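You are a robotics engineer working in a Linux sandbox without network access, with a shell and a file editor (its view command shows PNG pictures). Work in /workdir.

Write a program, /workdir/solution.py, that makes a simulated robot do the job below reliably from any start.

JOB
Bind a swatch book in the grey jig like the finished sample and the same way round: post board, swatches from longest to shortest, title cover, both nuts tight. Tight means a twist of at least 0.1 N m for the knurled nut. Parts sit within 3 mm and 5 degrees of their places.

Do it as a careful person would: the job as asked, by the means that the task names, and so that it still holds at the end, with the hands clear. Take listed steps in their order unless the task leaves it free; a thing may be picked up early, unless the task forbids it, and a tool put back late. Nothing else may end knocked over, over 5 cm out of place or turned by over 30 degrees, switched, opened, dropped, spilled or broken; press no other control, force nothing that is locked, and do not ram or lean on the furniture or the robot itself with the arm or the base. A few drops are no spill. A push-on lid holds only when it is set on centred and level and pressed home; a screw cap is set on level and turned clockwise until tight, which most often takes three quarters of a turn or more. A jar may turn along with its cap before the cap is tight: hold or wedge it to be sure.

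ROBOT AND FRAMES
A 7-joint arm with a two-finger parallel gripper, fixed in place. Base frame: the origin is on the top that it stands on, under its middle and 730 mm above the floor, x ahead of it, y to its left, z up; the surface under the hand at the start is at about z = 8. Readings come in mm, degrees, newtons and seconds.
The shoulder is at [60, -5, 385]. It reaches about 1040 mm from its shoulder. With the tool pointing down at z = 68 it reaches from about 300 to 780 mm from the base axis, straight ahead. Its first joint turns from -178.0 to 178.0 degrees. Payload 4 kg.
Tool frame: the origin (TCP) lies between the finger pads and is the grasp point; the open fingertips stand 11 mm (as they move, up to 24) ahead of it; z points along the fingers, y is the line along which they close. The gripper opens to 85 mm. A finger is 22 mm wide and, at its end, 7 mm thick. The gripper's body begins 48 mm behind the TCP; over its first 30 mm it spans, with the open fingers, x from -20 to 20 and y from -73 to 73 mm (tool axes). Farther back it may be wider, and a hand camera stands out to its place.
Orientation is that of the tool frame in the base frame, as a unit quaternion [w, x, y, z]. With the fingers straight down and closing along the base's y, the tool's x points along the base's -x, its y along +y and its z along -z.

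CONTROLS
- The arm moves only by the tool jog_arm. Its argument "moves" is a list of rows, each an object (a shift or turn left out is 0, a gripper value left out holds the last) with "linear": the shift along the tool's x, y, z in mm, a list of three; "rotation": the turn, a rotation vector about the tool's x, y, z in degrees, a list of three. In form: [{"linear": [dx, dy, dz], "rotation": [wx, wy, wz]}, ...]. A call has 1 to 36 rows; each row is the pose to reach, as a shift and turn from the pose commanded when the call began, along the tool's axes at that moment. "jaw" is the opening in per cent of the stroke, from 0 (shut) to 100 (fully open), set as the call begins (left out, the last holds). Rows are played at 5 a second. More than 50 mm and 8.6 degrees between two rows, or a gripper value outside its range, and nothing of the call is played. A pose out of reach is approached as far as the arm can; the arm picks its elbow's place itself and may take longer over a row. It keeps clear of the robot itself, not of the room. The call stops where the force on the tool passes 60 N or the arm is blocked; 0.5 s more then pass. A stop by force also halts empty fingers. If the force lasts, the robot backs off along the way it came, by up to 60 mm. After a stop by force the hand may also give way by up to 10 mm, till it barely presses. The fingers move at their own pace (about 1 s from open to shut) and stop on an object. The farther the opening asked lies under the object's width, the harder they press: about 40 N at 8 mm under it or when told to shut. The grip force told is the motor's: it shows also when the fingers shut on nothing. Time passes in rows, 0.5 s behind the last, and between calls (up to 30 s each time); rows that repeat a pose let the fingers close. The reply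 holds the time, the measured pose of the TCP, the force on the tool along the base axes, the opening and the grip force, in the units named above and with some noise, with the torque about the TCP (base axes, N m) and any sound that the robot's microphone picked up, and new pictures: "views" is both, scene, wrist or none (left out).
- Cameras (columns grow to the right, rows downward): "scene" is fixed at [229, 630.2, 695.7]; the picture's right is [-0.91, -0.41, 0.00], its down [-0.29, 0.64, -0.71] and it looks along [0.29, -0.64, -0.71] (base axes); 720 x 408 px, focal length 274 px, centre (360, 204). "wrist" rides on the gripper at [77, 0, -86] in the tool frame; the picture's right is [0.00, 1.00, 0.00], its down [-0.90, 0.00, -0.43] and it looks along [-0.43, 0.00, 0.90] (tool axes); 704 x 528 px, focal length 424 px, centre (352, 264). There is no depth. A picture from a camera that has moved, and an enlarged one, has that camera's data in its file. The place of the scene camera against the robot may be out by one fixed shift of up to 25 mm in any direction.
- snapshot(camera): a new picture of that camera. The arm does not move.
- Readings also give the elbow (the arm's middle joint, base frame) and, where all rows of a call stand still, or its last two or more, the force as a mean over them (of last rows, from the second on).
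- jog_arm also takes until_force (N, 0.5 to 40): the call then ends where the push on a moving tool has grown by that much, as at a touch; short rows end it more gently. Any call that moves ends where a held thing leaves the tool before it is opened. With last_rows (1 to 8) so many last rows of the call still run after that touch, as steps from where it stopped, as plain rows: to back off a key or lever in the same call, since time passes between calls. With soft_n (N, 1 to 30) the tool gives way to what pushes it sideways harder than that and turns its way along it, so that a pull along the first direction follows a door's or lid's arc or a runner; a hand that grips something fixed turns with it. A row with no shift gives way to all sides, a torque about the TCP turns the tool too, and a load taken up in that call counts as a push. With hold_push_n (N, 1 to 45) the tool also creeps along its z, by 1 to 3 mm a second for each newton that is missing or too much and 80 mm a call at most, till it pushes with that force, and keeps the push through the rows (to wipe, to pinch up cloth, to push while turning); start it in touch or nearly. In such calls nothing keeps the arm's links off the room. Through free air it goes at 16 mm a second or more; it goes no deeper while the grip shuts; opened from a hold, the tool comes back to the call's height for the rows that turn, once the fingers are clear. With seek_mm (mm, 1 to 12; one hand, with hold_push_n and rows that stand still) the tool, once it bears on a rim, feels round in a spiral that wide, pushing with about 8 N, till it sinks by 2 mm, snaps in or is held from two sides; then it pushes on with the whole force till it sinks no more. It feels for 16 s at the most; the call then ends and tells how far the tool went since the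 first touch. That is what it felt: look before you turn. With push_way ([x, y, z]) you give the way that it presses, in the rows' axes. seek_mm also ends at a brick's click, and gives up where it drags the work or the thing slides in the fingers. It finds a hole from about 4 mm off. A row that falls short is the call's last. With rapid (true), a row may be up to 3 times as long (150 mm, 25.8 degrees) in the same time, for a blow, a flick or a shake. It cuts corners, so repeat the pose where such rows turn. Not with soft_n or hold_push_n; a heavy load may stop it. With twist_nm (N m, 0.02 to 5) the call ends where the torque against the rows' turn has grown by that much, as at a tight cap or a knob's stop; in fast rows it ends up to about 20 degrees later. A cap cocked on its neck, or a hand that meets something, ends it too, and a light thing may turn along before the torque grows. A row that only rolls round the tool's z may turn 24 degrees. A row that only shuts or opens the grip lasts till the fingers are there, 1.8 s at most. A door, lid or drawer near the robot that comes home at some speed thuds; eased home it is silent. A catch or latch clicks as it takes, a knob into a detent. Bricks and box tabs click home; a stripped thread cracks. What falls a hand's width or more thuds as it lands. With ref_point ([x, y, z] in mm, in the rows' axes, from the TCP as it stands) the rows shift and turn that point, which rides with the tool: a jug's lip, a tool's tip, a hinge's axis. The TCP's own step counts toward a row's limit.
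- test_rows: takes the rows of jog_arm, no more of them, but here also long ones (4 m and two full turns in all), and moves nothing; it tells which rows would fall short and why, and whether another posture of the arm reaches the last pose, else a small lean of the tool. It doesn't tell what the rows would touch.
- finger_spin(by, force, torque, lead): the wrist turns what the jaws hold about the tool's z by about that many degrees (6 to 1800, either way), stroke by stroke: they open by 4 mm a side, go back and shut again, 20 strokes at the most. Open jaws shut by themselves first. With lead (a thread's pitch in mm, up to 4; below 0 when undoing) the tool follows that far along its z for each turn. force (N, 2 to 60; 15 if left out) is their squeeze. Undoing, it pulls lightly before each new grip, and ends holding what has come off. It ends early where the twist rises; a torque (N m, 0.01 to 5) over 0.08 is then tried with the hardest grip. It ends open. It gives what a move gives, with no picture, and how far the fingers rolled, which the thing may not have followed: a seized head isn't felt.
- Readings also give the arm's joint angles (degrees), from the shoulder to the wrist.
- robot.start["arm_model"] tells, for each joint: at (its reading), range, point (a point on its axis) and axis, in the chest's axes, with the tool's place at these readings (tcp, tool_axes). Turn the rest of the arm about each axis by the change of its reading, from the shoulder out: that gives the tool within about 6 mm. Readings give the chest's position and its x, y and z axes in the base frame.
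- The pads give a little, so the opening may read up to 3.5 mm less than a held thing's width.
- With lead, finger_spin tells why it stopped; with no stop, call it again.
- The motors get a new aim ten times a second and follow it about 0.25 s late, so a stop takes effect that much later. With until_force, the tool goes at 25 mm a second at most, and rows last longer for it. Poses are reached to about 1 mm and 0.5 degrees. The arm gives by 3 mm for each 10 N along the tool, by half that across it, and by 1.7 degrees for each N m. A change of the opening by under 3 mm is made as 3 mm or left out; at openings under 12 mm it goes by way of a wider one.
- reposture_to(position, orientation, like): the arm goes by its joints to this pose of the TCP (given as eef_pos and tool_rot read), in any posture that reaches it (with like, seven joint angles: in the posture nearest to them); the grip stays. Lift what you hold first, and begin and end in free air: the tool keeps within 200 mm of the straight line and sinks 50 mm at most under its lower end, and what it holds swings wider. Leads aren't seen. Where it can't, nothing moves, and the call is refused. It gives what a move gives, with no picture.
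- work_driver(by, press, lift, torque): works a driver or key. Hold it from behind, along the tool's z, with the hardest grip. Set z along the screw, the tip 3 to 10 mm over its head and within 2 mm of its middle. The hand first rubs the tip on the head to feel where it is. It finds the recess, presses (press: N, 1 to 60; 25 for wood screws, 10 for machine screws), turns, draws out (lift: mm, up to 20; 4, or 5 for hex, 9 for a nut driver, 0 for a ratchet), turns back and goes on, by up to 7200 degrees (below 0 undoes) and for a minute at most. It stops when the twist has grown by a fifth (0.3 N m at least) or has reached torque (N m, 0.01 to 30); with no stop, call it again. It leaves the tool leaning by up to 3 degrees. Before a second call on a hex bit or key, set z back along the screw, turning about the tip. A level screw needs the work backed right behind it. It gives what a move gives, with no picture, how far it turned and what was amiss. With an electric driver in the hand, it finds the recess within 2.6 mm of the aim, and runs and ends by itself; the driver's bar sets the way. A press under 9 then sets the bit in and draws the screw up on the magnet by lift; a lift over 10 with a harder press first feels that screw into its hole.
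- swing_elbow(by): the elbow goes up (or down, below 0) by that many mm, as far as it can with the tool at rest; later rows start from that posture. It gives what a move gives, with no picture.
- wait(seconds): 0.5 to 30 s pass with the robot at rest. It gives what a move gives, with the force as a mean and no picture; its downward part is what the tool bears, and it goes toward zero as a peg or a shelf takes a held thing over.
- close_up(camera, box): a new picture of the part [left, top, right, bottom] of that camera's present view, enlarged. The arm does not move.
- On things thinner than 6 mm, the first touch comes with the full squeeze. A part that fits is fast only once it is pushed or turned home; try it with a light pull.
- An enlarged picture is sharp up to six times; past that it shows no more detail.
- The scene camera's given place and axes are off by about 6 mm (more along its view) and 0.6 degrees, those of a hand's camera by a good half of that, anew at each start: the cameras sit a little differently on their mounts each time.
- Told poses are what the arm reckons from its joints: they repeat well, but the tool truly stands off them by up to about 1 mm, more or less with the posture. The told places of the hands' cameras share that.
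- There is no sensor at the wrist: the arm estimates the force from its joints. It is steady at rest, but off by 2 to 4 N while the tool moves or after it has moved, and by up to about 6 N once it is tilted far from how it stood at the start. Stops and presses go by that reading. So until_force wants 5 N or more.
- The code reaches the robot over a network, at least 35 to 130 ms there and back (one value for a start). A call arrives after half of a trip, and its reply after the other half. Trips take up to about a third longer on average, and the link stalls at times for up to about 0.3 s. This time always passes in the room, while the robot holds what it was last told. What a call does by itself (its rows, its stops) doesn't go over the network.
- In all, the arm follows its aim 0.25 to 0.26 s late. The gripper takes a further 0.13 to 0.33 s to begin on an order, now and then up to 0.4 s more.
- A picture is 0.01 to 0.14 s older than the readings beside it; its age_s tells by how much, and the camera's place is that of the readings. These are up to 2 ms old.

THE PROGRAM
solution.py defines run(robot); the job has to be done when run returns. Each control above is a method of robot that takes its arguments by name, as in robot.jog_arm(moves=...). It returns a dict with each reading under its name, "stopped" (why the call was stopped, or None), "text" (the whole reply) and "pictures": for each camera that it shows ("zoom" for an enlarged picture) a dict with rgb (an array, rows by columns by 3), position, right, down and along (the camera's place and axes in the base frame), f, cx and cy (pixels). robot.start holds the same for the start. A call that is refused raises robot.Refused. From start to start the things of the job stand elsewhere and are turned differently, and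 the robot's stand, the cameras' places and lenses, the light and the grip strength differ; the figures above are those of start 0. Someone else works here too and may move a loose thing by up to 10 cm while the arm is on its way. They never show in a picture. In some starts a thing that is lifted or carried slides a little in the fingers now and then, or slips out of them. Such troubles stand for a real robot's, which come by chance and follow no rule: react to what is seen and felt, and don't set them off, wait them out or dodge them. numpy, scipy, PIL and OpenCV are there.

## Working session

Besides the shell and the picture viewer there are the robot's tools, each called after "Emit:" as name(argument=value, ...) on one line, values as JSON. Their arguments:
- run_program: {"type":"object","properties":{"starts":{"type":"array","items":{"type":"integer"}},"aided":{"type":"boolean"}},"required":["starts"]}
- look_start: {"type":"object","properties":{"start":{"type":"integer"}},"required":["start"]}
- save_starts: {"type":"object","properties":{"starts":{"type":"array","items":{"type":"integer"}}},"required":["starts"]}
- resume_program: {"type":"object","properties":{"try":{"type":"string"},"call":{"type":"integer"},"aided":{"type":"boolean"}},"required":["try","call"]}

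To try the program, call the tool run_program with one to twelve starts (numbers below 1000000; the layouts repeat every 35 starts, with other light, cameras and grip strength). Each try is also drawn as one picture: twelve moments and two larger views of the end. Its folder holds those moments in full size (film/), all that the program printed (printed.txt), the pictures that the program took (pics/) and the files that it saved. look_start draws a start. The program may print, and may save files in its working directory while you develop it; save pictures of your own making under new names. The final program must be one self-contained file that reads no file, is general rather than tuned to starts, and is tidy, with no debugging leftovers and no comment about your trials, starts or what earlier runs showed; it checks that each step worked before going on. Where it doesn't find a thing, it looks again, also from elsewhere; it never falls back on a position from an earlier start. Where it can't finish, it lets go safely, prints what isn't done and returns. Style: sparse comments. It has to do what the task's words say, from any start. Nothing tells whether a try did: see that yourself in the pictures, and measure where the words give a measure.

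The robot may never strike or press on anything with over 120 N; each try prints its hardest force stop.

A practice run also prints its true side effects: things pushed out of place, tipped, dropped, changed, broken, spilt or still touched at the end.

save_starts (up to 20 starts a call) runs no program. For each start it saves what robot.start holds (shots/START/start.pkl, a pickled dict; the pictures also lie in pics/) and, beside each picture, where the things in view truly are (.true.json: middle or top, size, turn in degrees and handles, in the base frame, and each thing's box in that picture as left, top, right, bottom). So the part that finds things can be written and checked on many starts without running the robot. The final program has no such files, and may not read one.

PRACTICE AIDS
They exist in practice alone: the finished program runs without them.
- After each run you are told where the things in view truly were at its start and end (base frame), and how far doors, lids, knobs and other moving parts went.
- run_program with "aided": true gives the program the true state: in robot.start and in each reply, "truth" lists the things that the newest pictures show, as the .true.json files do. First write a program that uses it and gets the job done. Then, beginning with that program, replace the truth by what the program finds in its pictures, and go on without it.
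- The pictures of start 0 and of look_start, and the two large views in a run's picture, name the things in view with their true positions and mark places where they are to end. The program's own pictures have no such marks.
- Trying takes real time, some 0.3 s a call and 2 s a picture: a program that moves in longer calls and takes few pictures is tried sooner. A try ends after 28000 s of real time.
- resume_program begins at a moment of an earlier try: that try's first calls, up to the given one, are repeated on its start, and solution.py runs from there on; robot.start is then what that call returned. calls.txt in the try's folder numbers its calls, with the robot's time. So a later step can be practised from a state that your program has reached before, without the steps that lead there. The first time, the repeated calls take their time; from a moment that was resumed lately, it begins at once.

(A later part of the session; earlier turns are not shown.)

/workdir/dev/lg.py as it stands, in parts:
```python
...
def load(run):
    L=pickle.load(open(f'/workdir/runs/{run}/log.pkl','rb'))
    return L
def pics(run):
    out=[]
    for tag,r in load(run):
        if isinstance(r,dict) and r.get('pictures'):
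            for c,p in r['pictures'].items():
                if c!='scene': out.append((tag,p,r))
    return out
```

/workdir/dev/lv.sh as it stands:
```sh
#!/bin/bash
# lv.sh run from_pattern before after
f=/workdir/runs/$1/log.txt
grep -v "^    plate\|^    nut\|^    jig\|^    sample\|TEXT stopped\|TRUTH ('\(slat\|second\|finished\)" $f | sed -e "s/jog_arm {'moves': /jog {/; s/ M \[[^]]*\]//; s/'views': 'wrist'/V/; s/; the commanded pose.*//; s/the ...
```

```bash
cd /workdir; sed -n 1,330p src/f_job.py
```

```text
# ---------------------------------------------------------------- the job

HOVER = 125.0
CARRY = 84.0
TRAVEL = 135.0
TRIES = 7
NUT_OPENING = 30.0
THREAD_START = POST_TOP - 3.0
TWIST = 0.25
WORKSPACE = np.array([520.0, 40.0, 0.0])


def first_found(finder, views):
    """Tries each of the views as the one to search in."""
    for k in range(len(views)):
        found = finder(views[k:] + views[:k])
        if found is not None:
            return found
    return None


def levelled(T, z):
    return flat(*T[:2, 3], z, yaw_of(T))


class Job:
    def __init__(self, robot):
        self.robot = robot
        self.arm = Arm(robot)
        self.centre = WORKSPACE
        self.sample = self.jig = self.book = None
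        self.plates = {}
        self.nuts = []
        self.bound = []
        self.tight = []
        self.way_back = None
        self.lost = None

    # ------------------------------------------------------------ what stands where

    def sample_solids(self):
        return [] if self.sample is None else sample_solids(self.sample)

    def book_solids(self):
        if not self.bound:
            return []
        shape = BOOKS[self.bound[-1]]
        solids = shape.solids(self.book) + shape.rod_solids(self.book)
        return solids + [s for k in self.tight for s in NUT.rod_solids(self.book @ frame((*PINS[k], BOOK_TOP)), 0)]

    def plate_solids(self, but=None):
        return [s for name, T in self.plates.items() if name != but
                for s in SHAPES[name].solids(T) + SHAPES[name].rod_solids(T)]

    def obstacles(self, near, plate=None, nut=None):
        solids = self.sample_solids() + JIG.solids(self.jig) + self.book_solids() + self.plate_solids(plate)
        solids += [s for T in self.nuts if T is not nut for s in NUT.rod_solids(T, 0)]
        return [s for s in solids if clearance(near[None], [s]) < 170]

    def lookouts(self):
        x, y, _ = self.centre
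        spots = [((x - 30, y, 440), 0, 25), ((x + 150, y, 300), 0, 25), ((x, y, 260), 80, 0),
                 ((x - 60, y, 230), 0, 0), ((x, y, 260), -80, 0)]
        return [frame(position, down(yaw, pitch)) for position, yaw, pitch in spots]

    def more_lookouts(self):
        x, y, _ = self.centre
        spots = [((x + 150, y + 110, 240), 20), ((x + 150, y - 110, 240), 20), ((x, y - 110, 240), 10),
                 ((x - 110, y - 110, 240), 0), ((x - 110, y + 130, 240), 0), ((x, y + 130, 240), 10)]
        poses = [frame(position, down(0, pitch)) for position, pitch in spots]
        return [T for T in poses if self.arm.strain(T) < 1]

    def views_around(self):
        """Pictures from over the place where a thing was lost, then from all over the table."""
        self.arm.rise(TRAVEL)
        poses = self.lookouts()[:2] + self.more_lookouts()
        if self.lost is not None:
            near = [frame((*(self.lost[:2, 3] + (dx, 0)), 230), down(0, 15)) for dx in (-20, -70, 60, 130, -130, 190)]
            poses = [T for T in near if self.arm.strain(T) < 0.8][:2] + poses
        for T in poses:
            yield self.arm.look(T, opening=STROKE)

    def find_work_area(self):
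        arm = self.arm
        x, y, _ = WORKSPACE
        arm.rise(250)
        arm.move(frame((x - 40, y, 330), arm.aim[:3, :3]), opening=STROKE)
        arm.reposture(frame((x - 40, y, 330), down(0)))
        places = []
        for side in (0, -150, 150):
            view = arm.look(frame((x - 50, y + side, 460), down(0, 25)))
            self.sample = find_sample([view], WORKSPACE, 560)
            fits = [find_plate(name, [view], WORKSPACE, 560, self.sample_solids()) for name in SWATCHES]
            places += [fit.pose[:3, 3] for fit in fits if fit]
            if len(places) >= 4 and np.ptp(places, axis=0)[0] > 250:
                self.centre = (np.min(places, 0) + np.max(places, 0)) / 2 * (1, 1, 0)
                return view
        raise Trouble("the swatches are not to be seen")

    def calibrate(self, views):
        solids, sightings = self.sample_solids(), []
        for name in SWATCHES:
            best = None
            for view in views:
                fit = find_plate(name, [view], self.centre, 420, solids)
                best = fit if fit and (best is None or fit.quality > best.quality) else best
                if best and best.quality > GOOD:
                    break
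            fits = [(v, find_plate(name, [v], best.pose[:3, 3], 70, solids)) for v in views if best]
            sightings += [(name, v, fit.pose) for v, fit in fits if fit and apart(fit.pose, best.pose)[0] < 25]
        self.arm.camera.correction = np.eye(4)
        agreement = calibrate(self.arm.camera, sightings, solids) if len(sightings) >= 10 else 0
        say("cal", show(self.arm.camera.correction), agreement, len(sightings))  #D
        if agreement < 0.6:
            raise Trouble("the pictures do not agree with each other")
        self.arm.camera.calibrated = True

    def survey(self):
        views = [self.find_work_area()]
        views = [self.arm.look(T) for T in self.lookouts()] + views
        self.sample = first_found(lambda vs: find_sample(vs, self.centre, 480), views)
        self.calibrate(views)
        for extra in [None, *self.more_lookouts()]:
            views = views if extra is None else [self.arm.look(extra)] + views[:5]
            self.take_stock(views)
            if self.sample is not None and self.jig is not None:
                break
        else:
            raise Trouble("the jig or the sample is not to be seen")
        if self.jig[:3, 0] @ self.sample[:3, 0] < 0:
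            self.jig = self.jig @ flat(0, 0, 0, 180)
        self.book = self.jig @ BOARD_IN_JIG
        say("jig", show(self.jig), "sample", show(self.sample), "nuts", [show(T)[:3] for T in self.nuts])  #D
        for name, T in self.plates.items(): say(name, show(T))  #D

    def take_stock(self, views):
        self.sample = first_found(lambda vs: find_sample(vs, self.centre, 480), views)
        for name in PLATES:
            fit = first_found(lambda vs: find_plate(name, vs, self.centre, 450, self.sample_solids(), name == BOARD), views)
            if fit:
                self.plates[name] = fit.pose
        solids = self.sample_solids() + self.plate_solids()
        self.jig = first_found(lambda vs: find_jig(vs, self.centre, 220, solids), views)
        for view in views:
            self.note_nuts(find_nuts([view], self.centre, 520, solids))

    def note_nuts(self, found):
        self.nuts = found + [T for T in self.nuts if all(apart(T, other)[0] > 15 for other in found)]

    # ------------------------------------------------------------ flat parts

    def sight_plate(self, name, view, centre, radius):
        best = None
        for askew, z in ((False, REST_TOP), (False, 0.0), (True, REST_TOP), (True, 22.0), (True, 38.0), (True, 54.0)):
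            fit = find_plate(name, [view], centre, radius, self.sample_solids(), askew, z)
            if fit and (best is None or fit.quality > best.quality + 0.04):
                best = fit
            if best and best.quality > GOOD and (askew or name != BOARD):
                break
        return best

    def locate_plate(self, name):
        self.lost = self.plates.pop(name, self.lost)
        for view in self.views_around():
            fit = self.sight_plate(name, view, view.eye * (1, 1, 0), 1.1 * view.eye[2])
            if fit:
                self.plates[name] = fit.pose
                return
        raise Trouble(f"the {name} is not to be seen")

    def plate_grips(self, name):
        """Tool poses in the plate's frame, each with its drawback."""
        if name == BOARD:
            return [(frame((*PINS[1], 38), down(yaw, pitch)), 0.2 * abs(pitch))
                    for yaw in range(-180, 180, 15) for pitch in (0, -12, 12)]
        length = PLATES[name][0]
        tip = frame(-tip_ahead(WIDTH) * UP)
        return [(frame((HEAD - length / 2 + shift, 0, 5 * abs(np.sin(np.radians(pitch))) - 1), down(0, pitch)) @ tip,
                 0.1 * abs(pitch) + 0.05 * abs(shift) + 3 * (abs(shift) > 7))
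                for shift in (0, 6, -6, 20, -20, 34, -34) for pitch in range(-40, 41, 4)]

    def choose_grip(self, name, failed):
        arm, pose = self.arm, self.plates[name]
        goal = raised(self.book, LEVEL[name])
        solids = self.obstacles(pose[:3, 3], plate=name)
        hand = hand_points(30 if name == BOARD else 66)
        options = []
        for grip, cost in self.plate_grips(name):
            take, put = pose @ grip, goal @ grip
            strain = arm.strain(take, backed(take, HOVER), put, raised(put, 60))
            cost += 8 * strain + 100 * (strain > 1) + 0.01 * (abs(arm.roll_of(take)) + abs(arm.roll_of(put)))
            cost += sum(15 for T in failed if apart(T, take)[0] < 10 and apart(T, take)[1] < 25)
            options.append((cost, grip))
        best = (np.inf, None)
        for cost, grip in sorted(options, key=lambda option: option[0]):
            if cost >= best[0]:
                break
            cost += 4 * np.clip(2 - clearance(apply(pose @ grip, hand), solids), 0, 8)
            best = (cost, grip) if cost < best[0] else best
        say("grip", name, show(best[1]), round(best[0], 1))  #D
        return best[1]

    def pick_plate(self, name, failed):
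        """Takes a swatch by its long edges, or the board by its inner post; returns the grip."""
        arm, (length, thickness) = self.arm, PLATES[name]
        opening, width = (30.0, 2 * POST_R) if name == BOARD else (66.0, WIDTH)
        arm.rise(TRAVEL)
        for _ in range(3):
            expected, grip = self.plates[name], self.choose_grip(name, failed)
            view = arm.look(backed(expected @ grip, HOVER), opening=max(opening, 66))
            fit = refit_plate(name, expected, view, ASKEW if name == BOARD else LYING, ASKEW, self.sample_solids())
            if fit.quality < GOOD:
                other = self.sight_plate(name, view, apply(expected, (HEAD - length / 2, 0, 0)), 130)
                fit = other if other and other.quality > fit.quality else fit
            if fit.quality < FAIR:
                self.locate_plate(name)
                continue
            self.plates[name] = fit.pose
            shift, angle = apart(fit.pose, expected)
            say("hover", name, show(fit.pose), round(fit.quality, 2))  #D
            if shift < 6 and angle < 5:
                break
        else:
            raise Trouble(f"the {name} is not where it was seen")
        view = arm.look(backed(fit.pose @ grip, 45 if name == BOARD else 24), opening=opening)
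        fit = refit_plate(name, fit.pose, view, ASKEW if name == BOARD else LYING, ASKEW)
        say("close", name, show(fit.pose), round(fit.quality, 2))  #D
        if fit.quality < 0.35:
            raise Trouble(f"the {name} has moved")
        pose = self.plates[name] = fit.pose if tilt_of(fit.pose) > 1 else levelled(fit.pose, fit.pose[2, 3])
        # The fingertips move ahead as they shut, so the open ones feel that much deeper.
        reach = tip_ahead(width) - tip_ahead(opening)
        take = pose @ grip
        arm.move(backed(take, 38 if name == BOARD else 14))
        if arm.feel(backed(take, -reach), step=3.0):
            take = backed(arm.aim, reach + 0.2)
            if (inv(pose) @ take)[2, 3] - grip[2, 3] > (10 if name == BOARD else thickness - 1.2):
                failed.append(pose @ grip)
                raise Trouble(f"something is in the way beside the {name}")
        arm.move(take, free=False)
        arm.grip(max(0.0, width - 5.5))
        if not arm.holds() or abs(arm.opening - width + 0.8) > 2.5:
            failed.append(pose @ grip)
            raise Trouble(f"the fingers missed the {name}")
        self.way_back = take
        del self.plates[name]
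        arm.move(raised(take, 8), raised(take, max(CARRY - pose[2, 3], 30)), step=15)
        return inv(pose) @ take

    def held_plate(self, name, grip, view):
        """The grip as it is now."""
        firm = firmness(1.0, (1, 1, 2)) if name == BOARD else GRIPPED
        loose = firmness(5, 12) if name == BOARD else SLID
        fit = refit_plate(name, view.tool @ inv(grip), view, firm, loose)
        say("held", name, show(inv(fit.pose) @ view.tool), round(fit.quality, 2))  #D
        if not self.arm.holds() or fit.quality < 0.35:
            raise Trouble(f"the {name} is not properly in the fingers")
        return inv(fit.pose) @ view.tool

    def sight_posts(self, view, solids):
        """The book's frame, such that its posts' tips are where this view has them."""
        fit = Fit(BOOKS[self.bound[-1]], self.book, [view], firmness((3, 3, 1.5), (0.3, 0.2, 2)), 1.5, solids)
        say("posts", show(inv(self.book) @ fit.pose), round(fit.score(), 2), round(fit.score("post"), 2), fit.count("post"))  #D
        if fit.score() < 0.4:
            raise Trouble("the book is not as it was left")
        tips = frame((*PINS.mean(0), POST_TOP))
        return levelled(fit.pose @ tips, JIG_TOP + POST_TOP) @ inv(tips)

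    def lay_board(self, grip):
        arm = self.arm
        grip = self.held_plate(BOARD, grip, arm.look(raised(self.book, CARRY - JIG_TOP) @ grip, step=25))
        view = arm.look(raised(self.book, 18) @ grip, step=25)
        grip = self.held_plate(BOARD, grip, view)
        fit = fit_jig(self.jig, [view], SHAPES[BOARD].solids(view.tool @ inv(grip)), 1.5)
        say("jig", show(fit.pose), fit.score())  #D
        if fit.score() > 0.5 and apart(fit.pose, self.jig)[0] < 3:
            self.book = levelled(fit.pose, 0) @ BOARD_IN_JIG
        arm.move(raised(self.book, 10) @ grip, hold=1)
        arm.feel(raised(self.book, -1.5) @ grip, step=1.5)
        self.let_go(30)

    def thread(self, name, grip):
        arm = self.arm
        view = arm.look(self.book @ frame((-30, 45, CARRY - JIG_TOP)) @ grip, step=25)
        grip = self.held_plate(name, grip, view)
        book = self.sight_posts(view, SHAPES[name].solids(view.tool @ inv(grip)))
        arm.move(raised(book, POST_TOP + 18) @ grip, step=20)
        for dx, dy in ((0, 0), (0, 0), (1, 0), (-1, 0), (0, 1), (0, -1)):
            aim = book @ frame((dx, dy, 0))
            grip = self.held_plate(name, grip, arm.look(raised(aim, POST_TOP + 5) @ grip, step=15))
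            arm.move(raised(aim, POST_TOP + 3) @ grip, hold=1)
            arm.feel(raised(aim, POST_TOP - 6) @ grip, step=1.5)
            view = arm.look(free=False)
            grip = self.held_plate(name, grip, view)
            heights = apply(inv(book) @ view.tool @ inv(grip), np.c_[PINS, (0, 0)])[:, 2]
            say("holes at", heights)  #D
            if heights.max() < POST_TOP - 3.2:
                break
            arm.move(raised(arm.aim, 10))
        else:
            raise Trouble(f"the {name} does not go onto the posts")
        self.way_back = None
        self.plates[name] = raised(book, LEVEL[name])
        for force in (6.0, 12.0):
            left = (arm.pose @ inv(grip))[2, 3] - JIG_TOP - LEVEL[name]
            if left > 4 or force == 6:
                arm.feel(raised(arm.aim, -left - 0.5), force, step=2.5)
        say("left", (arm.pose @ inv(grip))[2, 3] - JIG_TOP - LEVEL[name])  #D
        self.let_go(66)

    def let_go(self, opening):
        self.way_back = None
        self.arm.grip(opening)
        self.arm.move(raised(self.arm.aim, 15), step=8)

    def press(self, point, level):
        """Pushes on the book with shut fingers; tells how far above level they stay."""
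        arm = self.arm
        arm.rise(110)
        T = self.book @ frame((*point, level + tip_ahead(0)), down(0))
        arm.move(frame((*T[:2, 3], arm.aim[2, 3]), T[:3, :3]), opening=0, hold=5)
        arm.move(raised(T, POST_TOP + 8 - level))
        arm.feel(raised(T, -2), 12.0)
        left = arm.pose[2, 3] - T[2, 3]
        say("pressed", left)  #D
        arm.rise(110)
        return left

    def seated(self, name):
        """Looks whether the plate lies in its place, and presses it home if it hangs."""
```

```bash
cd /workdir; sed -n 331,800p src/f_job.py
```

```text
        goal = raised(self.book, LEVEL[name])
        length, thickness = PLATES[name]
        for again in (False, True, True):
            self.arm.rise(100)
            view = self.arm.look(goal @ frame((HEAD - length / 2, 0, 100), down(0, 8)), opening=STROKE)
            fit = refit_plate(name, goal, view, firmness(1.0, 0.5), ASKEW)
            step = offset(goal, fit.pose)
            say("seated", name, show(inv(goal) @ fit.pose), round(fit.quality, 2))  #D
            if fit.quality > FAIR and norm(step[:2]) < 2 and step[2] < 1.6 and tilt_of(fit.pose) < 1.8:
                if name == BOARD:
                    self.book = levelled(fit.pose, JIG_TOP)
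                return True
            if fit.quality < GOOD:
                fit = self.sight_plate(name, view, goal[:3, 3], 100) or fit
            if fit.quality > FAIR:
                self.plates[name] = fit.pose
                if not self.in_book(name):
                    return False
            elif again:
                self.plates.pop(name, None)
                return False
            self.press((-57, 0) if name == BOARD else (0, -13), LEVEL[name] + thickness)
        return False

    def in_book(self, name):
        pins = apply(inv(self.book) @ self.plates[name], np.c_[PINS, (0, 0)])
        return norm(pins[:, :2] - PINS, axis=1).max() < 3.5 and pins[:, 2].max() < (8 if name == BOARD else POST_TOP)

    def bind(self, name, failed):
        if name not in self.plates:
            self.locate_plate(name)
        if not self.in_book(name) or (name == BOARD and failed):
            grip = self.pick_plate(name, failed)
            if name == BOARD:
                self.lay_board(grip)
            else:
                self.thread(name, grip)
        if not self.seated(name):
            failed.append(np.eye(4))
            raise Trouble(f"the {name} does not lie in its place")
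        self.plates.pop(name, None)
        self.bound.append(name)

    # ------------------------------------------------------------ nuts

    def sight_nuts(self, view, centre, radius):
        for z in (0.0, REST_TOP):
            found = find_nuts([view], centre, radius, self.sample_solids() + self.book_solids(), z)
            if found:
                self.note_nuts(found)
                return found
        return []

    def locate_nut(self):
        for view in self.views_around():
            if self.sight_nuts(view, view.eye * (1, 1, 0), 1.1 * view.eye[2]):
                return
        raise Trouble("no loose nut is to be seen")

    def choose_nut_grip(self, nut, view, failed):
        arm, place = self.arm, nut[:3, 3]
        solids = self.obstacles(place, nut=nut)
        hand = hand_points(NUT_OPENING)
        tips = grid(np.linspace(-12, 12, 7), [-24, -20, -16, -13, 13, 16, 20, 24], [tip_ahead(NUT_OPENING) - 4])
        best = (np.inf, None)
        for pitch in sorted(range(-36, 37, 4), key=abs):
            for roll in range(-90, 91, 10):
                tip = place + UP * (2.5 + 10 * abs(np.sin(np.radians(pitch))))
                take = backed(frame(tip, down(arm.bearing(place) + roll, pitch)), tip_ahead(2 * NUT_R))
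                strain = arm.strain(take, backed(take, 60), backed(take, HOVER - 15))
                cost = 6 * strain + 100 * (strain > 1) + 8 * (pitch != 0) + 0.1 * abs(pitch) + 0.01 * abs(roll)
                cost += sum(15 for T in failed if apart(T, take)[0] < 10 and apart(T, take)[1] < 25)
                if cost < best[0]:
                    cost += 3 * np.clip(5 - clearance(apply(take, hand), solids), 0, 12)
                    cost += 0 if view is None else 30 * share([view], "wood", apply(take, tips), NUT.rod_solids(nut))
                    best = (cost, take) if cost < best[0] else best
        say("nut grip", show(best[1]), round(best[0], 1))  #D
        return best[1]

    def pick_nut(self, failed):
        """Takes a loose nut; returns the grip."""
        arm = self.arm
        for _ in range(4):
            if not self.nuts:
                self.locate_nut()
            expected = self.nuts[0]
            arm.rise(TRAVEL)
            view = arm.look(backed(self.choose_nut_grip(expected, None, failed), HOVER - 15), opening=66)
            self.nuts.pop(0)
            fit = refit_nut(expected, view, firmness((5, 5, 0.5), 0.1), firmness(6, 15))
            if fit.quality > 0.55:
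                self.note_nuts([fit.pose])
                break
            if not self.sight_nuts(view, expected[:3, 3], 130):
                self.lost = expected
        else:
            raise Trouble("the nut is not where it was seen")
        return self.take_nut(self.choose_nut_grip(self.nuts[0], view, failed), failed)

    def take_nut(self, take, failed):
        arm, nut = self.arm, self.nuts[0]
        arm.move(raised(take, arm.aim[2, 3] - take[2, 3]), opening=NUT_OPENING + 6)
        fit = refit_nut(nut, arm.look(backed(take, 26)), firmness((5, 5, 0.3), 0.1), firmness(6, 15))
        say("close nut", show(fit.pose), round(fit.quality, 2))  #D
        if fit.quality < FAIR:
            raise Trouble("the nut has moved")
        take = frame((fit.pose - nut)[:3, 3] * (1, 1, 0)) @ take
        nut = self.nuts[0] = fit.pose
        arm.move(backed(take, 16), opening=NUT_OPENING, hold=2)
        if arm.feel(take, step=2.5):
            if arm.aim[2, 3] - take[2, 3] > 3:
                failed.append(take)
                raise Trouble("something is in the way beside the nut")
            arm.move(raised(arm.aim, 1))
        arm.grip(2 * NUT_R - 5.5)
        if not arm.holds() or abs(arm.opening - 19) > 2.5:
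            failed.append(take)
            raise Trouble("the fingers missed the nut")
        self.nuts.pop(0)
        take = self.way_back = arm.aim
        arm.move(raised(take, 8), raised(take, max(CARRY - nut[2, 3], 30)), step=15)
        return inv(flat(*nut[:3, 3], heading(take))) @ take

    def held_nut(self, grip, view):
        fit = refit_nut(view.tool @ inv(grip), view, firmness((2, 0.3, 0.6), (0.1, 0.7, 0.1)), firmness((8, 0.5, 6), (1, 20, 0.1)))
        say("held nut", show(inv(fit.pose) @ view.tool), round(fit.quality, 2))  #D
        if not self.arm.holds() or fit.quality < 0.35:
            raise Trouble("the nut is not properly in the fingers")
        return inv(fit.pose) @ view.tool

    def upright(self, grip):
        """Whether the nut is held square and high enough to be screwed on."""
        lowest = apply(grip, (0, 0, tip_ahead(2 * NUT_R)))
        return tilt_of(grip) < 4 and abs(lowest[0]) < 2.5 and 0.8 < lowest[2] < 7

    def regrip_nut(self, grip, failed):
        """Sets the nut down on the cover and takes it again from straight above."""
        arm = self.arm
        spot = self.book @ frame((0, 13, BOOK_TOP))
        grip = self.held_nut(grip, arm.look(raised(spot, CARRY - spot[2, 3]) @ grip, step=25))
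        arm.move(raised(spot, 14) @ grip, step=15)
        arm.feel(raised(spot, -1.5) @ grip)
        self.nuts.insert(0, spot)
        self.let_go(NUT_OPENING + 4)
        arm.rise(110)
        return self.take_nut(spot @ frame((0, 0, 2.5 + tip_ahead(2 * NUT_R)), down(0)), failed)

    def set_nut(self, k, grip):
        arm = self.arm
        post = self.book @ frame((*PINS[k], 0))
        view = arm.look(raised(post, POST_TOP + 24) @ grip, step=25)
        grip = self.held_nut(grip, view)
        if not self.upright(grip):
            return False
        post = self.sight_posts(view, NUT.rod_solids(view.tool @ inv(grip)) + self.book_solids()[11:]) @ frame((*PINS[k], 0))
        for dx, dy in ((0, 0), (0, 0), (1, 0), (-1, 0), (0, 1), (0, -1)):
            aim = post @ frame((dx, dy, 0))
            grip = self.held_nut(grip, arm.look(raised(aim, POST_TOP + 4) @ grip, step=15))
            if not self.upright(grip):
                return False
            arm.move(raised(aim, POST_TOP + 2) @ grip, hold=1)
            touched = arm.feel(raised(aim, THREAD_START - 3) @ grip, step=1.2)
            view = arm.look(free=False)
            grip = self.held_nut(grip, view)
            height = (inv(post) @ view.tool @ inv(grip))[2, 3]
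            say("nut at", height, touched)  #D
            if touched and height < POST_TOP - 1.2 and self.upright(grip):
                self.way_back = None
                return True
        raise Trouble("the nut does not go onto the post")

    def nut_height(self, k):
        """How far the nut on this post stands above the cover, or None if there is none."""
        seat = self.book @ frame((*PINS[k], BOOK_TOP))
        self.arm.rise(105)
        view = self.arm.look(seat @ frame((0, 0, 70), down(0, -5)), opening=60)
        book = self.sight_posts(view, [(self.book @ frame((*pin, BOOK_TOP)), (-11, -11, 0), (11, 11, 18)) for pin in PINS])
        seat = book @ frame((*PINS[k], BOOK_TOP))
        fit = max((NutFit(raised(seat, z), [view], firmness((0.4, 0.4, 3), 0.5), 1.0) for z in (0, 2, 4, 6, 8)),
                  key=lambda fit: fit.score("rim"))
        say("nut height", show(inv(seat) @ fit.pose), round(fit.score("rim"), 2))  #D
        return (inv(seat) @ fit.pose)[2, 3] if fit.score("rim") > FAIR else None

    def reach_for_nut(self, k, height):
        T = self.book @ frame((*PINS[k], BOOK_TOP + max(height, 0) + 2.5 + tip_ahead(2 * NUT_R)), down(0))
        self.arm.rise(105)
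        self.arm.move(raised(T, 30), opening=NUT_OPENING + 4, hold=2)
        self.arm.move(raised(T, 14))
        if self.arm.feel(T) and self.arm.aim[2, 3] > T[2, 3] + 3:
            raise Trouble("something is in the way beside the post")

    def run_down(self):
        for _ in range(5):
            self.arm.spin(1800, TWIST)
            if self.arm.reply["stopped"]:
                return

    def snug(self):
        """Twists with the hardest grip until the pads slide over the knurling."""
        arm = self.arm
        place = arm.aim[:3, 3]
        arm.grip(NUT_OPENING + 2)
        arm.move(frame(place, down(arm.bearing(place) + 10)))
        arm.grip(0)
        if not arm.holds():
            raise Trouble("the fingers missed the nut")
        arm.move(arm.aim @ flat(0, 0, 0, 50), free=False, swing=3)
        self.let_go(NUT_OPENING + 4)

    def screw_on(self, k, failed):
        height = self.nut_height(k) if failed else None
        if height is None:
            grip = self.pick_nut(failed)
            for _ in range(3):
                if self.upright(grip) and self.set_nut(k, grip):
                    break
                grip = self.regrip_nut(grip, failed)
            else:
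                raise Trouble("the nut does not sit square in the fingers")
        else:
            self.reach_for_nut(k, height)
        failed.append(np.eye(4))
        self.run_down()
        self.snug()
        height = self.nut_height(k)
        if height is None or height > 1.5:
            raise Trouble("the nut is not down on the cover")
        self.tight.append(k)

    # ------------------------------------------------------------ the whole

    def recover(self):
        """Puts down what the hand holds, and brings the hand up."""
        arm = self.arm
        arm.aim = arm.pose
        if arm.holds() and self.way_back is not None:
            arm.rise(self.way_back[2, 3] + 70)
            arm.move(raised(self.way_back, arm.aim[2, 3] - self.way_back[2, 3]), raised(self.way_back, 30), step=25)
            arm.feel(self.way_back)
        self.lost = arm.pose
        self.let_go(min(STROKE, arm.opening + 12))
        arm.rise(TRAVEL)

    def attempt(self, step, *arguments):
        failed = []
        for _ in range(TRIES):
            try:
                return step(*arguments, failed)
            except (Trouble, self.robot.Refused) as trouble:
                reason = trouble
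                say("TROUBLE", arguments, trouble)  #D
            for _ in range(3):
                try:
                    self.recover()
                    break
                except (Trouble, self.robot.Refused):
                    continue
        raise Trouble(reason)

    def work(self):
        self.attempt(lambda failed: self.survey())
        for name in PLATES:
            self.attempt(self.bind, name)
        for k in (0, 1):
            self.attempt(self.screw_on, k)
        self.arm.move(raised(self.arm.aim, 100))


def run(robot):
    job = Job(robot)
    try:
        job.work()
        print("The swatch book is bound and both nuts are tight.")
    except (Trouble, robot.Refused) as trouble:
        left = [name for name in PLATES if name not in job.bound] + ["nut"] * (2 - len(job.tight))
        print(f"Stopped because {trouble}. Not done: {', '.join(left)}.")
```

```bash
cd /workdir; ls runs | tail -20; ls runs/012_start16; dev/lv.sh 012_start16 "TROUBLE" 30 12 2 | cut -c1-200; nproc; free -g
```

```text
002_start1
005_start4
006_start4
007_start0
007_start14
007_start16
007_start25
007_start3
007_start8
008_start4
009_start10
010_start10
011_start10
012_start0
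012_start14
012_start16
012_start3
calls.txt
film
film.png
log.txt
pics
pics.pkl
printed.txt
solution.py
183 jog {4, V} t 351.3 [521.2, 141.3, 78.2] F [-1.6, -2.0, 1.2] w 53.9 32.2 q [12, 50, -7, 99, 11, 31, -26] 
      TRUTH ('title cover', (94.0, 54.0, 3.0)) ([520.0, 141.0, 61.0], 180.0, 0, [59.0, 63.0])
## held title cover [   0.27   -0.04   18.85 -179.87   -0.13   -0.06] 0.88
184 jog {2} t 352.4 [521.2, 141.5, 75.9] F [-1.0, 0.0, 1.5] w 53.9 32.3 q [12, 50, -7, 99, 11, 31, -26] 
185 jog {6, 'until_force': 6.0} t 354.2 [521.3, 141.0, 67.1] F [-2.3, -1.3, 1.8] w 53.9 32.8 q [13, 51, -7, 99, 11, 30, -26] 
186 jog {4, V} t 355.6 [521.3, 141.0, 67.0] F [-2.3, -1.1, 1.6] w 53.9 32.4 q [13, 51, -7, 99, 11, 30, -26] 
      TRUTH ('post board', (174.0, 54.0, 46.0)) ([480.0, 140.0, 31.0], -180.0, 0, [8.0, 54.0])
      TRUTH ('paper swatch', (164.0, 54.0, 4.0)) ([485.0, 140.0, 13.0], -180.0, 0, [11.0, 15.0])
      TRUTH ('title cover', (94.0, 54.0, 3.0)) ([521.0, 141.0, 50.0], 180.0, 0, [48.0, 52.0])
## held title cover [   0.26   -0.04   18.86 -179.88   -0.12   -0.06] 0.77
## holes at [40.4  40.53]
187 jog {3, 'until_force': 6.0} t 356.9 [521.3, 141.0, 61.7] F [-1.7, -2.6, 3.6] w 53.9 32.2 q [13, 52, -6, 99, 11, 30, -26] 
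## left 0.3442377775339338
188 jog {4, 'jaw': 77.5} t 358.7 [521.5, 141.2, 60.8] F [-0.8, -1.8, 1.0] w 66.0 0.0 q [13, 52, -7, 99, 11, 29, -26] 
189 jog {2} t 359.7 [520.9, 141.7, 75.6] F [-1.4, -1.5, -0.7] w 66.0 0.2 q [12, 50, -7, 100, 10, 31, -26] 
190 jog {1} t 360.5 [521.3, 141.5, 100.6] F [-0.3, -1.1, 0.7] w 66.0 0.0 q [12, 47, -8, 99, 10, 34, -26] 
191 jog {5, 'jaw': 100.0, V} t 362.2 [521.4, 141.2, 142.9] F [-1.0, -1.1, 0.9] w 84.9 0.1 q [16, 40, -4, 107, 12, 27, -29] 
      TRUTH ('paper swatch', (104.0, 54.0, 4.0)) ([516.0, 141.0, 40.0], -180.0, 0, [38.0, 42.0])
      TRUTH ('title cover', (94.0, 54.0, 3.0)) ([521.0, 141.0, 44.0], 180.0, 0, [42.0, 45.0])
## seated title cover [ 0.51  0.94 -0.21 -0.01  0.09 -0.02] 0.67
## nut grip [744.19 343.78  28.18 180.   -16.    27.03] 9.7
192 jog {10, 'jaw': 77.5, V} t 364.9 [717.6, 330.6, 133.2] F [-1.0, 0.7, 0.8] w 66.0 0.1 q [21, 63, -13, 55, 16, 46, -8] 
## nut grip [744.48 343.54  28.11 180.   -16.    27.01] 9.8
193 jog {1, 'jaw': 42.3} t 366.5 [745.3, 344.2, 133.4] F [-1.3, -0.4, 0.2] w 36.0 0.2 q [22, 68, -14, 44, 16, 53, -6] 
194 jog {6, V} t 368.3 [738.3, 341.0, 52.7] F [0.9, -0.3, 0.7] w 36.0 0.1 q [22, 74, -12, 47, 16, 44, -7] 
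## close nut [750.21 346.52  -0.02  -0.     0.    -0.  ] 0.93
195 jog {3, 'jaw': 35.2} t 369.6 [740.5, 342.5, 42.7] F [-0.1, -1.1, 0.9] w 30.1 0.1 q [23, 75, -12, 46, 16, 44, -7] 
196 jog {7, 'until_force': 6.0} t 371.6 [744.8, 344.3, 27.7] F [-1.6, -0.7, 1.4] w 30.1 0.1 q [23, 77, -12, 44, 16, 44, -7] 
197 jog {5, 'jaw': 16.3} t 374.0 [744.8, 344.4, 27.8] F [-1.6, -0.7, 1.5] w 18.9 31.7 q [23, 77, -12, 44, 16, 44, -7] 
198 jog {7} t 376.1 [745.1, 344.3, 111.5] F [-0.3, -0.3, 1.9] w 13.6 0.2 q [22, 70, -13, 44, 15, 51, -6] stopped in row 7: the held thing left the tool
## TROUBLE (0,) the arm stopped: stopped in row 7: the held thing left the tool
199 jog {4, 'jaw': 30.0} t 377.7 [745.1, 344.3, 111.5] F [-0.4, -0.3, 1.9] w 25.7 0.2 q [22, 70, -13, 44, 15, 51, -6] 
200 jog {2} t 378.7 [745.1, 344.3, 126.8] F [-1.4, 0.4, 1.0] w 25.7 0.0 q [22, 69, -13, 44, 14, 53, -6] 
201 jog {1} t 379.4 [744.7, 343.9, 134.7] F [-2.1, 0.5, -0.4] w 25.7 0.1 q [22, 68, -13, 43, 14, 54, -6] 
## nut grip [602.37 307.17  26.39 180.     0.    29.94] 0.0
202 jog {7, 'jaw': 77.5, V} t 381.5 [602.2, 307.5, 136.6] F [1.2, -1.8, 1.0] w 65.7 0.1 q [23, 58, -14, 64, 13, 59, -7] 
## nut grip [602.81 306.98  26.34 180.     0.    29.91] 0.0
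203 jog {1, 'jaw': 42.3} t 383.1 [602.3, 307.4, 136.4] F [1.2, -1.6, 1.0] w 36.3 0.1 q [23, 59, -14, 64, 13, 59, -7] 
204 jog {6, V} t 384.9 [602.8, 307.5, 52.7] F [-1.2, -1.5, 1.5] w 36.3 0.2 q [24, 66, -12, 64, 14, 51, -8] 
## close nut [602.72 307.06   0.06  -0.01   0.     0.  ] 0.9
205 jog {3, 'jaw': 35.2} t 386.2 [602.4, 307.4, 42.7] F [-0.9, -0.4, 0.3] w 29.4 0.1 q [24, 67, -12, 64, 14, 50, -8] 
206 jog {7, 'until_force': 6.0} t 388.2 [602.6, 307.2, 26.4] F [0.5, -1.1, 0.7] w 29.4 0.0 q [24, 68, -12, 64, 14, 49, -8] 
207 jog {5, 'jaw': 16.3} t 390.4 [602.4, 307.2, 26.3] F [0.6, -1.1, 0.9] w 19.2 32.6 q [24, 68, -12, 64, 14, 49, -8] 
--
## held nut [ -0.19   0.01  26.49 179.99  -0.08   0.  ] 0.88
## nut at 40.170339509099534 False
264 jog {4, V} t 660.1 [489.2, 126.1, 85.0] F [-1.5, -0.9, 1.2] w 18.9 32.3 q [17, 46, 1, 107, -2, 27, -14] 
      TRUTH ('knurled nut', (20.0, 19.0, 11.0)) ([489.0, 126.0, 64.0], -144.0, 180, [58.0, 69.0])
## held nut [ -0.24   0.02  26.44 179.99  -0.14   0.  ] 0.89
265 jog {2} t 661.2 [489.3, 126.1, 82.6] F [-1.1, 0.6, 1.0] w 18.9 32.1 q [17, 47, 1, 107, -2, 27, -14] 
266 jog {7, 'until_force': 6.0} t 663.2 [489.2, 125.6, 75.1] F [-0.3, -1.3, 0.6] w 18.9 31.4 q [17, 48, 1, 107, -2, 26, -14] 
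267 jog {4, V} t 664.7 [489.3, 125.6, 75.3] F [-0.2, -1.2, 0.7] w 18.9 31.1 q [17, 48, 1, 107, -2, 26, -14] 
      TRUTH ('paper swatch', (104.0, 54.0, 4.0)) ([515.0, 141.0, 40.0], 180.0, 0, [38.0, 42.0])
      TRUTH ('knurled nut', (20.0, 19.0, 11.0)) ([489.0, 126.0, 54.0], -144.0, 180, [48.0, 59.0])
      TRUTH ('knurled nut', (20.0, 19.0, 11.0)) ([551.0, 125.0, 51.0], 121.0, 0, [45.0, 56.0])
## held nut [ -0.13   0.01  26.63 179.99  -0.25   0.  ] 0.88
## nut at 40.633811113123635 False
268 jog {4, V} t 666.2 [489.6, 124.1, 84.9] F [-0.6, -1.0, 0.2] w 18.9 31.7 q [17, 46, 2, 107, -2, 26, -14] 
      TRUTH ('knurled nut', (20.0, 19.0, 11.0)) ([489.0, 124.0, 64.0], -144.0, 180, [58.0, 69.0])
## held nut [ -0.1    0.02  26.64 179.99  -0.15   0.  ] 0.89
269 jog {2} t 667.2 [489.3, 124.0, 82.8] F [-0.9, -0.7, 0.9] w 18.9 32.1 q [17, 47, 2, 107, -2, 26, -14] 
270 jog {7, 'until_force': 6.0} t 669.2 [489.5, 124.3, 74.9] F [-0.8, -0.5, 0.0] w 18.9 32.3 q [17, 48, 2, 107, -2, 25, -14] 
271 jog {4, V} t 670.6 [489.5, 124.3, 75.1] F [-0.8, -0.6, 0.1] w 18.9 32.0 q [17, 48, 2, 107, -2, 25, -14] 
      TRUTH ('post board', (174.0, 54.0, 46.0)) ([480.0, 140.0, 31.0], -180.0, 0, [8.0, 54.0])
      TRUTH ('paper swatch', (164.0, 54.0, 4.0)) ([484.0, 140.0, 13.0], -180.0, 0, [11.0, 16.0])
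      TRUTH ('paper swatch', (154.0, 54.0, 4.0)) ([490.0, 140.0, 18.0], -180.0, 0, [15.0, 20.0])
      TRUTH ('paper swatch', (144.0, 54.0, 4.0)) ([495.0, 139.0, 22.0], -180.0, 0, [20.0, 24.0])
      TRUTH ('paper swatch', (124.0, 54.0, 4.0)) ([505.0, 139.0, 31.0], 180.0, 0, [29.0, 33.0])
      TRUTH ('paper swatch', (114.0, 54.0, 4.0)) ([510.0, 140.0, 36.0], 180.0, 0, [33.0, 38.0])
      TRUTH ('paper swatch', (104.0, 54.0, 4.0)) ([515.0, 140.0, 40.0], 180.0, 0, [38.0, 42.0])
      TRUTH ('knurled nut', (20.0, 19.0, 11.0)) ([489.0, 124.0, 54.0], -144.0, 180, [48.0, 59.0])
      TRUTH ('knurled nut', (20.0, 19.0, 11.0)) ([551.0, 125.0, 51.0], 121.0, 0, [45.0, 56.0])
## held nut [ -0.17   0.01  26.55 179.99  -0.2    0.  ] 0.89
## nut at 40.86333891218942 False
## TROUBLE (1,) the nut does not go onto the post
272 jog {3} t 671.9 [489.2, 123.7, 142.4] F [-1.6, -0.6, 1.0] w 18.9 31.8 q [17, 39, 2, 106, -2, 35, -14] 
273 jog {4} t 673.3 [521.3, 152.0, 101.8] F [-1.0, -1.1, -0.3] w 18.9 32.2 q [19, 47, 1, 99, -2, 34, -16] 
274 jog {15, 'until_force': 6.0} t 677.3 [520.7, 151.3, 73.8] F [-1.7, -1.0, 1.3] w 18.9 32.0 q [19, 50, 1, 99, -3, 31, -16] stopped in row 15: force
275 jog {4, 'jaw': 36.3} t 678.9 [520.7, 151.3, 73.8] F [-1.8, -1.0, 0.8] w 31.3 0.2 q [19, 50, 1, 99, -3, 31, -16] 
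276 jog {2} t 679.9 [520.8, 151.8, 89.1] F [-1.0, -0.3, 0.4] w 31.3 0.0 q [19, 48, 1, 99, -2, 33, -16] 
277 jog {2} t 680.9 [520.4, 151.2, 134.8] F [-1.4, -1.6, 1.7] w 31.3 0.0 q [19, 43, 2, 98, -2, 38, -16] 
278 jog {6, 'jaw': 100.0, V} t 682.7 [501.2, 150.6, 229.9] F [0.8, -0.9, 0.5] w 85.2 0.2 q [28, 26, 8, 113, 3, 28, -24] 
      TRUTH ('post board', (174.0, 54.0, 46.0)) ([480.0, 140.0, 31.0], 180.0, 0, [8.0, 54.0])
      TRUTH ('knurled nut', (20.0, 19.0, 11.0)) ([520.0, 152.0, 51.0], -144.0, 180, [45.0, 56.0])
279 jog {5, 'jaw': 100.0, V} t 684.6 [451.9, 150.4, 230.2] F [0.1, -0.4, -0.4] w 85.2 0.0 q [33, 21, 10, 121, 5, 25, -29] 
280 jog {9, 'jaw': 100.0, V} t 687.4 [432.8, 132.6, 440.2] F [-0.8, 0.9, -0.3] w 85.2 0.1 q [39, -4, 10, 109, 15, 54, -36] 
281 jog {9, 'jaw': 100.0, V} t 690.4 [612.7, 135.2, 299.9] F [-1.0, -0.2, 1.1] w 85.2 0.1 q [26, 26, 12, 99, 3, 31, -19] 
2
               total        used        free      shared  buff/cache   available
Mem:               3           0           3           0           0           3
Swap:              0           0           0
```

```bash
cd /workdir; cat dev/lib.py dev/lg.py dev/m.py; cat runs/012_start16/printed.txt | tail -30
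```

```text
import glob,sys,pickle,json,time,os
for f in sorted(glob.glob('/workdir/src/*.py')): exec(compile(open(f).read(),f,'exec'))
from lg import *
np.set_printoptions(suppress=True,linewidth=170,precision=2)
TOLD=frame((76.9,0,-85.9),np.array([[0,1,0],[-.9025,0,-.4307],[-.4307,0,.9025]]).T)
LN={int(v[0]):k for k,v in PLATES.items()}
def truth_poses(T):
    out={};nuts=[]
    for t in T:
        if 'size' not in t: continue
        L=int(t['size'][0]); c=t['centre']
        if t['name'] in('paper swatch','title cover','post board'): out[LN[L]]=flat(c[0],c[1],8,t['yaw']+180)@frame((L/2-47,0,0))
        if t['name']=='knurled nut': nuts.append(np.array(c[:2]))
        if t['name']=='finished sample': out['sample']=flat(c[0],c[1],25,t['yaw']+180)@frame((40,0,0))
    return out,nuts
def draw(v,items,scale=1):
    im=cv2.resize(v.rgb[:,:,::-1].astype(np.uint8),None,fx=scale,fy=scale,interpolation=cv2.INTER_CUBIC)
    for sh,T in items:
        p,_,w,_=sh.seen_from(apply(inv(T),v.eye),v.focal); P=apply(T,p); ok=v.shows(P)
        for u in (v.project(P)[ok]+.5)*scale-.5: cv2.circle(im,(int(round(u[0]*16)),int(round(u[1]*16))),10,(0,255,0),-1,cv2.LINE_AA,4)
    cs,_=cv2.findContours((v.room>0).astype(np.uint8),cv2.RETR_LIST,cv2.CHAIN_APPROX_SIMPLE)
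    cv2.drawContours(im,[c*scale for c in cs],-1,(0,255,255),1)
    return im
def show(T): return np.r_[T[:3,3],Rotation.from_matrix(T[:3,:3]).as_euler('xyz',degrees=True)]

NOTES=[]
def note(*a): NOTES.append(a)
def flush(pre='   '):
    for a in NOTES: print(pre,*a)
    NOTES.clear()
import pickle,glob,numpy as np,cv2
from m import tile
def load(run):
    L=pickle.load(open(f'/workdir/runs/{run}/log.pkl','rb'))
    return L
def pics(run):
    out=[]
    for tag,r in load(run):
        if isinstance(r,dict) and r.get('pictures'):
            for c,p in r['pictures'].items():
                if c!='scene': out.append((tag,p,r))
    return out
import sys,cv2,numpy as np
def tile(ims,out,cols=2,scale=1.0,names=None):
    ims=[cv2.resize(i,None,fx=scale,fy=scale,interpolation=cv2.INTER_AREA) if scale!=1 else i.copy() for i in ims]
    H=max(i.shape[0] for i in ims);W=max(i.shape[1] for i in ims)
    rows=(len(ims)+cols-1)//cols
    M=np.zeros((rows*H,cols*W,3),np.uint8)
    for k,i in enumerate(ims):
        if names: cv2.putText(i,str(names[k]),(4,14),0,0.45,(0,0,255),1)
        M[k//cols*H:k//cols*H+i.shape[0],k%cols*W:k%cols*W+i.shape[1]]=i
    cv2.imwrite(out,M)
if __name__=='__main__':
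    cols=int(sys.argv[1]); sc=float(sys.argv[2]); fs=sys.argv[3:]
    tile([cv2.imread(f) for f in fs],'/tmp/m.png',cols,sc,[f.split('/')[-1] for f in fs])
Stopped because no loose nut is to be seen. Not done: nut.
```

```bash
cd /workdir; dev/lv.sh 012_start16 "nut at" 14 8 3 | cut -c1-200 | head -90; cat > /tmp/v.py <<'E'
import sys,pickle,cv2,numpy as np
sys.path.insert(0,'/workdir/dev')
from m import tile
P=pickle.load(open('/workdir/runs/012_start16/pics.pkl','rb'))
print([n for n,_ in P if n>190])
E
python3 /tmp/v.py
```

```text
## close nut [602.72 307.06   0.06  -0.01   0.     0.  ] 0.9
205 jog {3, 'jaw': 35.2} t 386.2 [602.4, 307.4, 42.7] F [-0.9, -0.4, 0.3] w 29.4 0.1 q [24, 67, -12, 64, 14, 50, -8] 
206 jog {7, 'until_force': 6.0} t 388.2 [602.6, 307.2, 26.4] F [0.5, -1.1, 0.7] w 29.4 0.0 q [24, 68, -12, 64, 14, 49, -8] 
207 jog {5, 'jaw': 16.3} t 390.4 [602.4, 307.2, 26.3] F [0.6, -1.1, 0.9] w 19.2 32.6 q [24, 68, -12, 64, 14, 49, -8] 
208 jog {7} t 392.4 [601.7, 307.6, 110.4] F [-0.6, -1.6, -0.3] w 19.2 32.0 q [24, 61, -13, 64, 13, 56, -7] 
209 jog {11, V} t 395.2 [551.0, 125.4, 104.5] F [-0.2, -1.1, 1.0] w 19.2 32.5 q [10, 49, -7, 94, 8, 38, -21] 
## held nut [  -0.48    0.01   25.73 -180.     -0.08    0.  ] 0.91
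## posts [ 1.04  0.59  0.23  0.26 -0.09  0.01] 0.8 0.52 33
210 jog {5, V} t 396.9 [551.6, 125.9, 83.7] F [0.4, -0.5, 0.7] w 19.2 32.7 q [10, 51, -6, 94, 8, 35, -21] 
## held nut [  -0.65    0.01   25.5  -180.     -0.02   -0.  ] 0.89
211 jog {2} t 398.0 [551.4, 125.8, 81.6] F [0.1, -1.2, -0.2] w 19.2 32.0 q [10, 52, -6, 94, 8, 35, -21] 
212 jog {7, 'until_force': 6.0} t 400.0 [551.2, 125.7, 77.4] F [-0.2, -0.1, 1.2] w 19.2 32.4 q [10, 52, -6, 94, 8, 35, -21] stopped in row 7: force
213 jog {4, V} t 401.4 [551.2, 125.7, 77.4] F [-0.2, 0.1, 1.1] w 19.2 32.6 q [10, 52, -6, 94, 8, 35, -21] 
## held nut [  -0.65    0.03   25.64 -179.99   -0.24   -0.  ] 0.88
## nut at 43.80773040039897 True
214 finger_spin {'by': 1800, 'force': 15, 'torque': 0.2, 'lead': np.float64(1.0)} t 463.8 [550.6, 125.3, 75.1] F [-1.3, -0.4, -1.9] w 29.1 0.2 q [41, 60, 45, 95, -53, 49, -163] 
      TEXT fingers rolled: 910.0 | strokes: 6
215 finger_spin {'by': 1800, 'force': 15, 'torque': 0.2, 'lead': np.float64(1.0)} t 536.3 [551.1, 124.7, 72.1] F [0.6, -1.0, 0.1] w 29.1 0.0 q [41, 60, 46, 95, -54, 50, -163] 
      TEXT fingers rolled: 900.0 | strokes: 6
216 finger_spin {'by': 1800, 'force': 15, 'torque': 0.2, 'lead': np.float64(1.0)} t 576.2 [550.4, 125.4, 70.5] F [-0.8, -0.7, 0.6] w 29.4 0.1 q [34, 56, 33, 94, -41, 43, -113] the twist at t
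      TEXT fingers rolled: 322.0 | strokes: 4 | stopped: the twist at the wrist rose to the torque asked for
217 jog {4, 'jaw': 37.6} t 577.6 [550.4, 125.5, 70.4] F [-0.9, -0.8, 0.5] w 32.9 0.0 q [34, 56, 33, 94, -41, 43, -113] 
218 jog {23} t 582.8 [550.3, 124.9, 70.8] F [-0.2, -1.6, 0.9] w 32.9 0.1 q [12, 52, -4, 94, 6, 34, -1] 
--
247 jog {5, V} t 634.5 [490.1, 124.7, 104.3] F [-1.4, -1.3, 1.7] w 18.9 31.9 q [17, 44, 1, 106, -2, 30, -14] 
      TRUTH ('knurled nut', (20.0, 19.0, 11.0)) ([489.0, 125.0, 83.0], -144.0, 180, [77.0, 88.0])
      TRUTH ('knurled nut', (20.0, 19.0, 11.0)) ([551.0, 125.0, 51.0], 121.0, 0, [45.0, 56.0])
## held nut [ -0.35   0.01  26.28 180.    -0.14   0.  ] 0.89
## posts [-0.36  0.08 -0.26 -0.25  0.24 -0.16] 0.88 0.2 14
248 jog {5, V} t 636.2 [489.1, 125.0, 84.4] F [-2.0, -1.1, 0.4] w 18.9 32.0 q [17, 46, 1, 107, -2, 27, -14] 
      TRUTH ('knurled nut', (20.0, 19.0, 11.0)) ([489.0, 125.0, 63.0], -144.0, 180, [58.0, 69.0])
## held nut [ -0.44   0.01  26.19 180.    -0.21   0.  ] 0.89
249 jog {2} t 637.4 [489.2, 125.2, 82.4] F [-1.1, -1.0, 1.4] w 18.9 32.3 q [17, 47, 1, 107, -2, 27, -14] 
250 jog {7, 'until_force': 6.0} t 639.4 [489.2, 125.0, 74.6] F [-0.2, 0.1, -0.2] w 18.9 31.9 q [17, 48, 1, 107, -2, 26, -14] 
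251 jog {4, V} t 640.8 [489.1, 124.9, 74.6] F [-0.2, 0.2, -0.4] w 18.9 31.4 q [17, 48, 1, 107, -2, 26, -14] 
      TRUTH ('knurled nut', (20.0, 19.0, 11.0)) ([489.0, 125.0, 53.0], -144.0, 180, [48.0, 59.0])
      TRUTH ('knurled nut', (20.0, 19.0, 11.0)) ([551.0, 125.0, 51.0], 121.0, 0, [45.0, 56.0])
## held nut [ -0.28   0.01  26.41 179.99  -0.2    0.  ] 0.87
## nut at 40.34511370409051 False
252 jog {4, V} t 642.2 [489.0, 125.2, 84.3] F [-1.2, -2.2, 2.1] w 18.9 32.1 q [17, 46, 1, 107, -2, 27, -14] 
      TRUTH ('knurled nut', (20.0, 19.0, 11.0)) ([488.0, 125.0, 63.0], -144.0, 180, [57.0, 68.0])
## held nut [ -0.34   0.02  26.34 179.99  -0.27   0.  ] 0.89
253 jog {2} t 643.4 [488.7, 125.2, 82.8] F [-1.0, -0.9, -0.3] w 18.9 31.8 q [17, 46, 2, 107, -2, 26, -15] 
254 jog {7, 'until_force': 6.0} t 645.4 [489.7, 125.1, 74.4] F [-1.0, -1.5, -0.9] w 18.9 31.9 q [17, 48, 2, 107, -2, 25, -15] 
255 jog {4, V} t 646.7 [489.7, 125.1, 74.6] F [-1.1, -1.5, -0.8] w 18.9 31.7 q [17, 48, 2, 107, -2, 25, -15] 
      TRUTH ('knurled nut', (20.0, 19.0, 11.0)) ([489.0, 125.0, 53.0], -144.0, 180, [48.0, 59.0])
      TRUTH ('knurled nut', (20.0, 19.0, 11.0)) ([551.0, 125.0, 51.0], 121.0, 0, [45.0, 56.0])
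## held nut [ -0.26   0.01  26.45 179.99  -0.29   0.  ] 0.89
## nut at 40.19636851527917 False
256 jog {4, V} t 648.2 [490.1, 124.9, 84.2] F [-0.4, -1.0, 0.2] w 18.9 32.1 q [17, 46, 2, 107, -2, 26, -15] 
      TRUTH ('knurled nut', (20.0, 19.0, 11.0)) ([490.0, 125.0, 63.0], -144.0, 180, [57.0, 69.0])
## held nut [ -0.1    0.02  26.62 179.99  -0.05   0.  ] 0.9
257 jog {2} t 649.3 [490.5, 124.8, 82.9] F [-0.5, -1.3, 0.2] w 18.9 31.9 q [17, 47, 1, 106, -2, 27, -14] 
258 jog {7, 'until_force': 6.0} t 651.3 [490.3, 125.1, 74.6] F [-0.1, -1.9, 0.4] w 18.9 32.4 q [17, 48, 1, 106, -2, 26, -14] 
259 jog {4, V} t 652.7 [490.3, 125.1, 74.9] F [-0.1, -1.9, 0.5] w 18.9 31.9 q [17, 48, 1, 106, -2, 26, -14] 
      TRUTH ('paper swatch', (164.0, 54.0, 4.0)) ([485.0, 140.0, 13.0], 180.0, 0, [11.0, 16.0])
      TRUTH ('title cover', (94.0, 54.0, 3.0)) ([521.0, 140.0, 44.0], 180.0, 0, [42.0, 45.0])
[191, 192, 194, 202, 204, 209, 210, 213, 225, 227, 228, 230, 235, 242, 247, 248, 251, 252, 255, 256, 259, 260, 263, 264, 267, 268, 271, 278, 279, 280, 281, 282, 283, 284, 285, 286, 287, 290, 291, 292, 293, 294, 295, 296, 297, 298, 299, 302, 303, 304, 305, 306, 307, 308, 309, 310, 311, 314, 315, 316, 317, 318, 319, 320, 321, 322, 323, 326, 327, 328, 329, 330, 331, 332, 333, 334, 335, 338, 339, 340, 341, 342, 343, 344, 345, 346, 347]
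```

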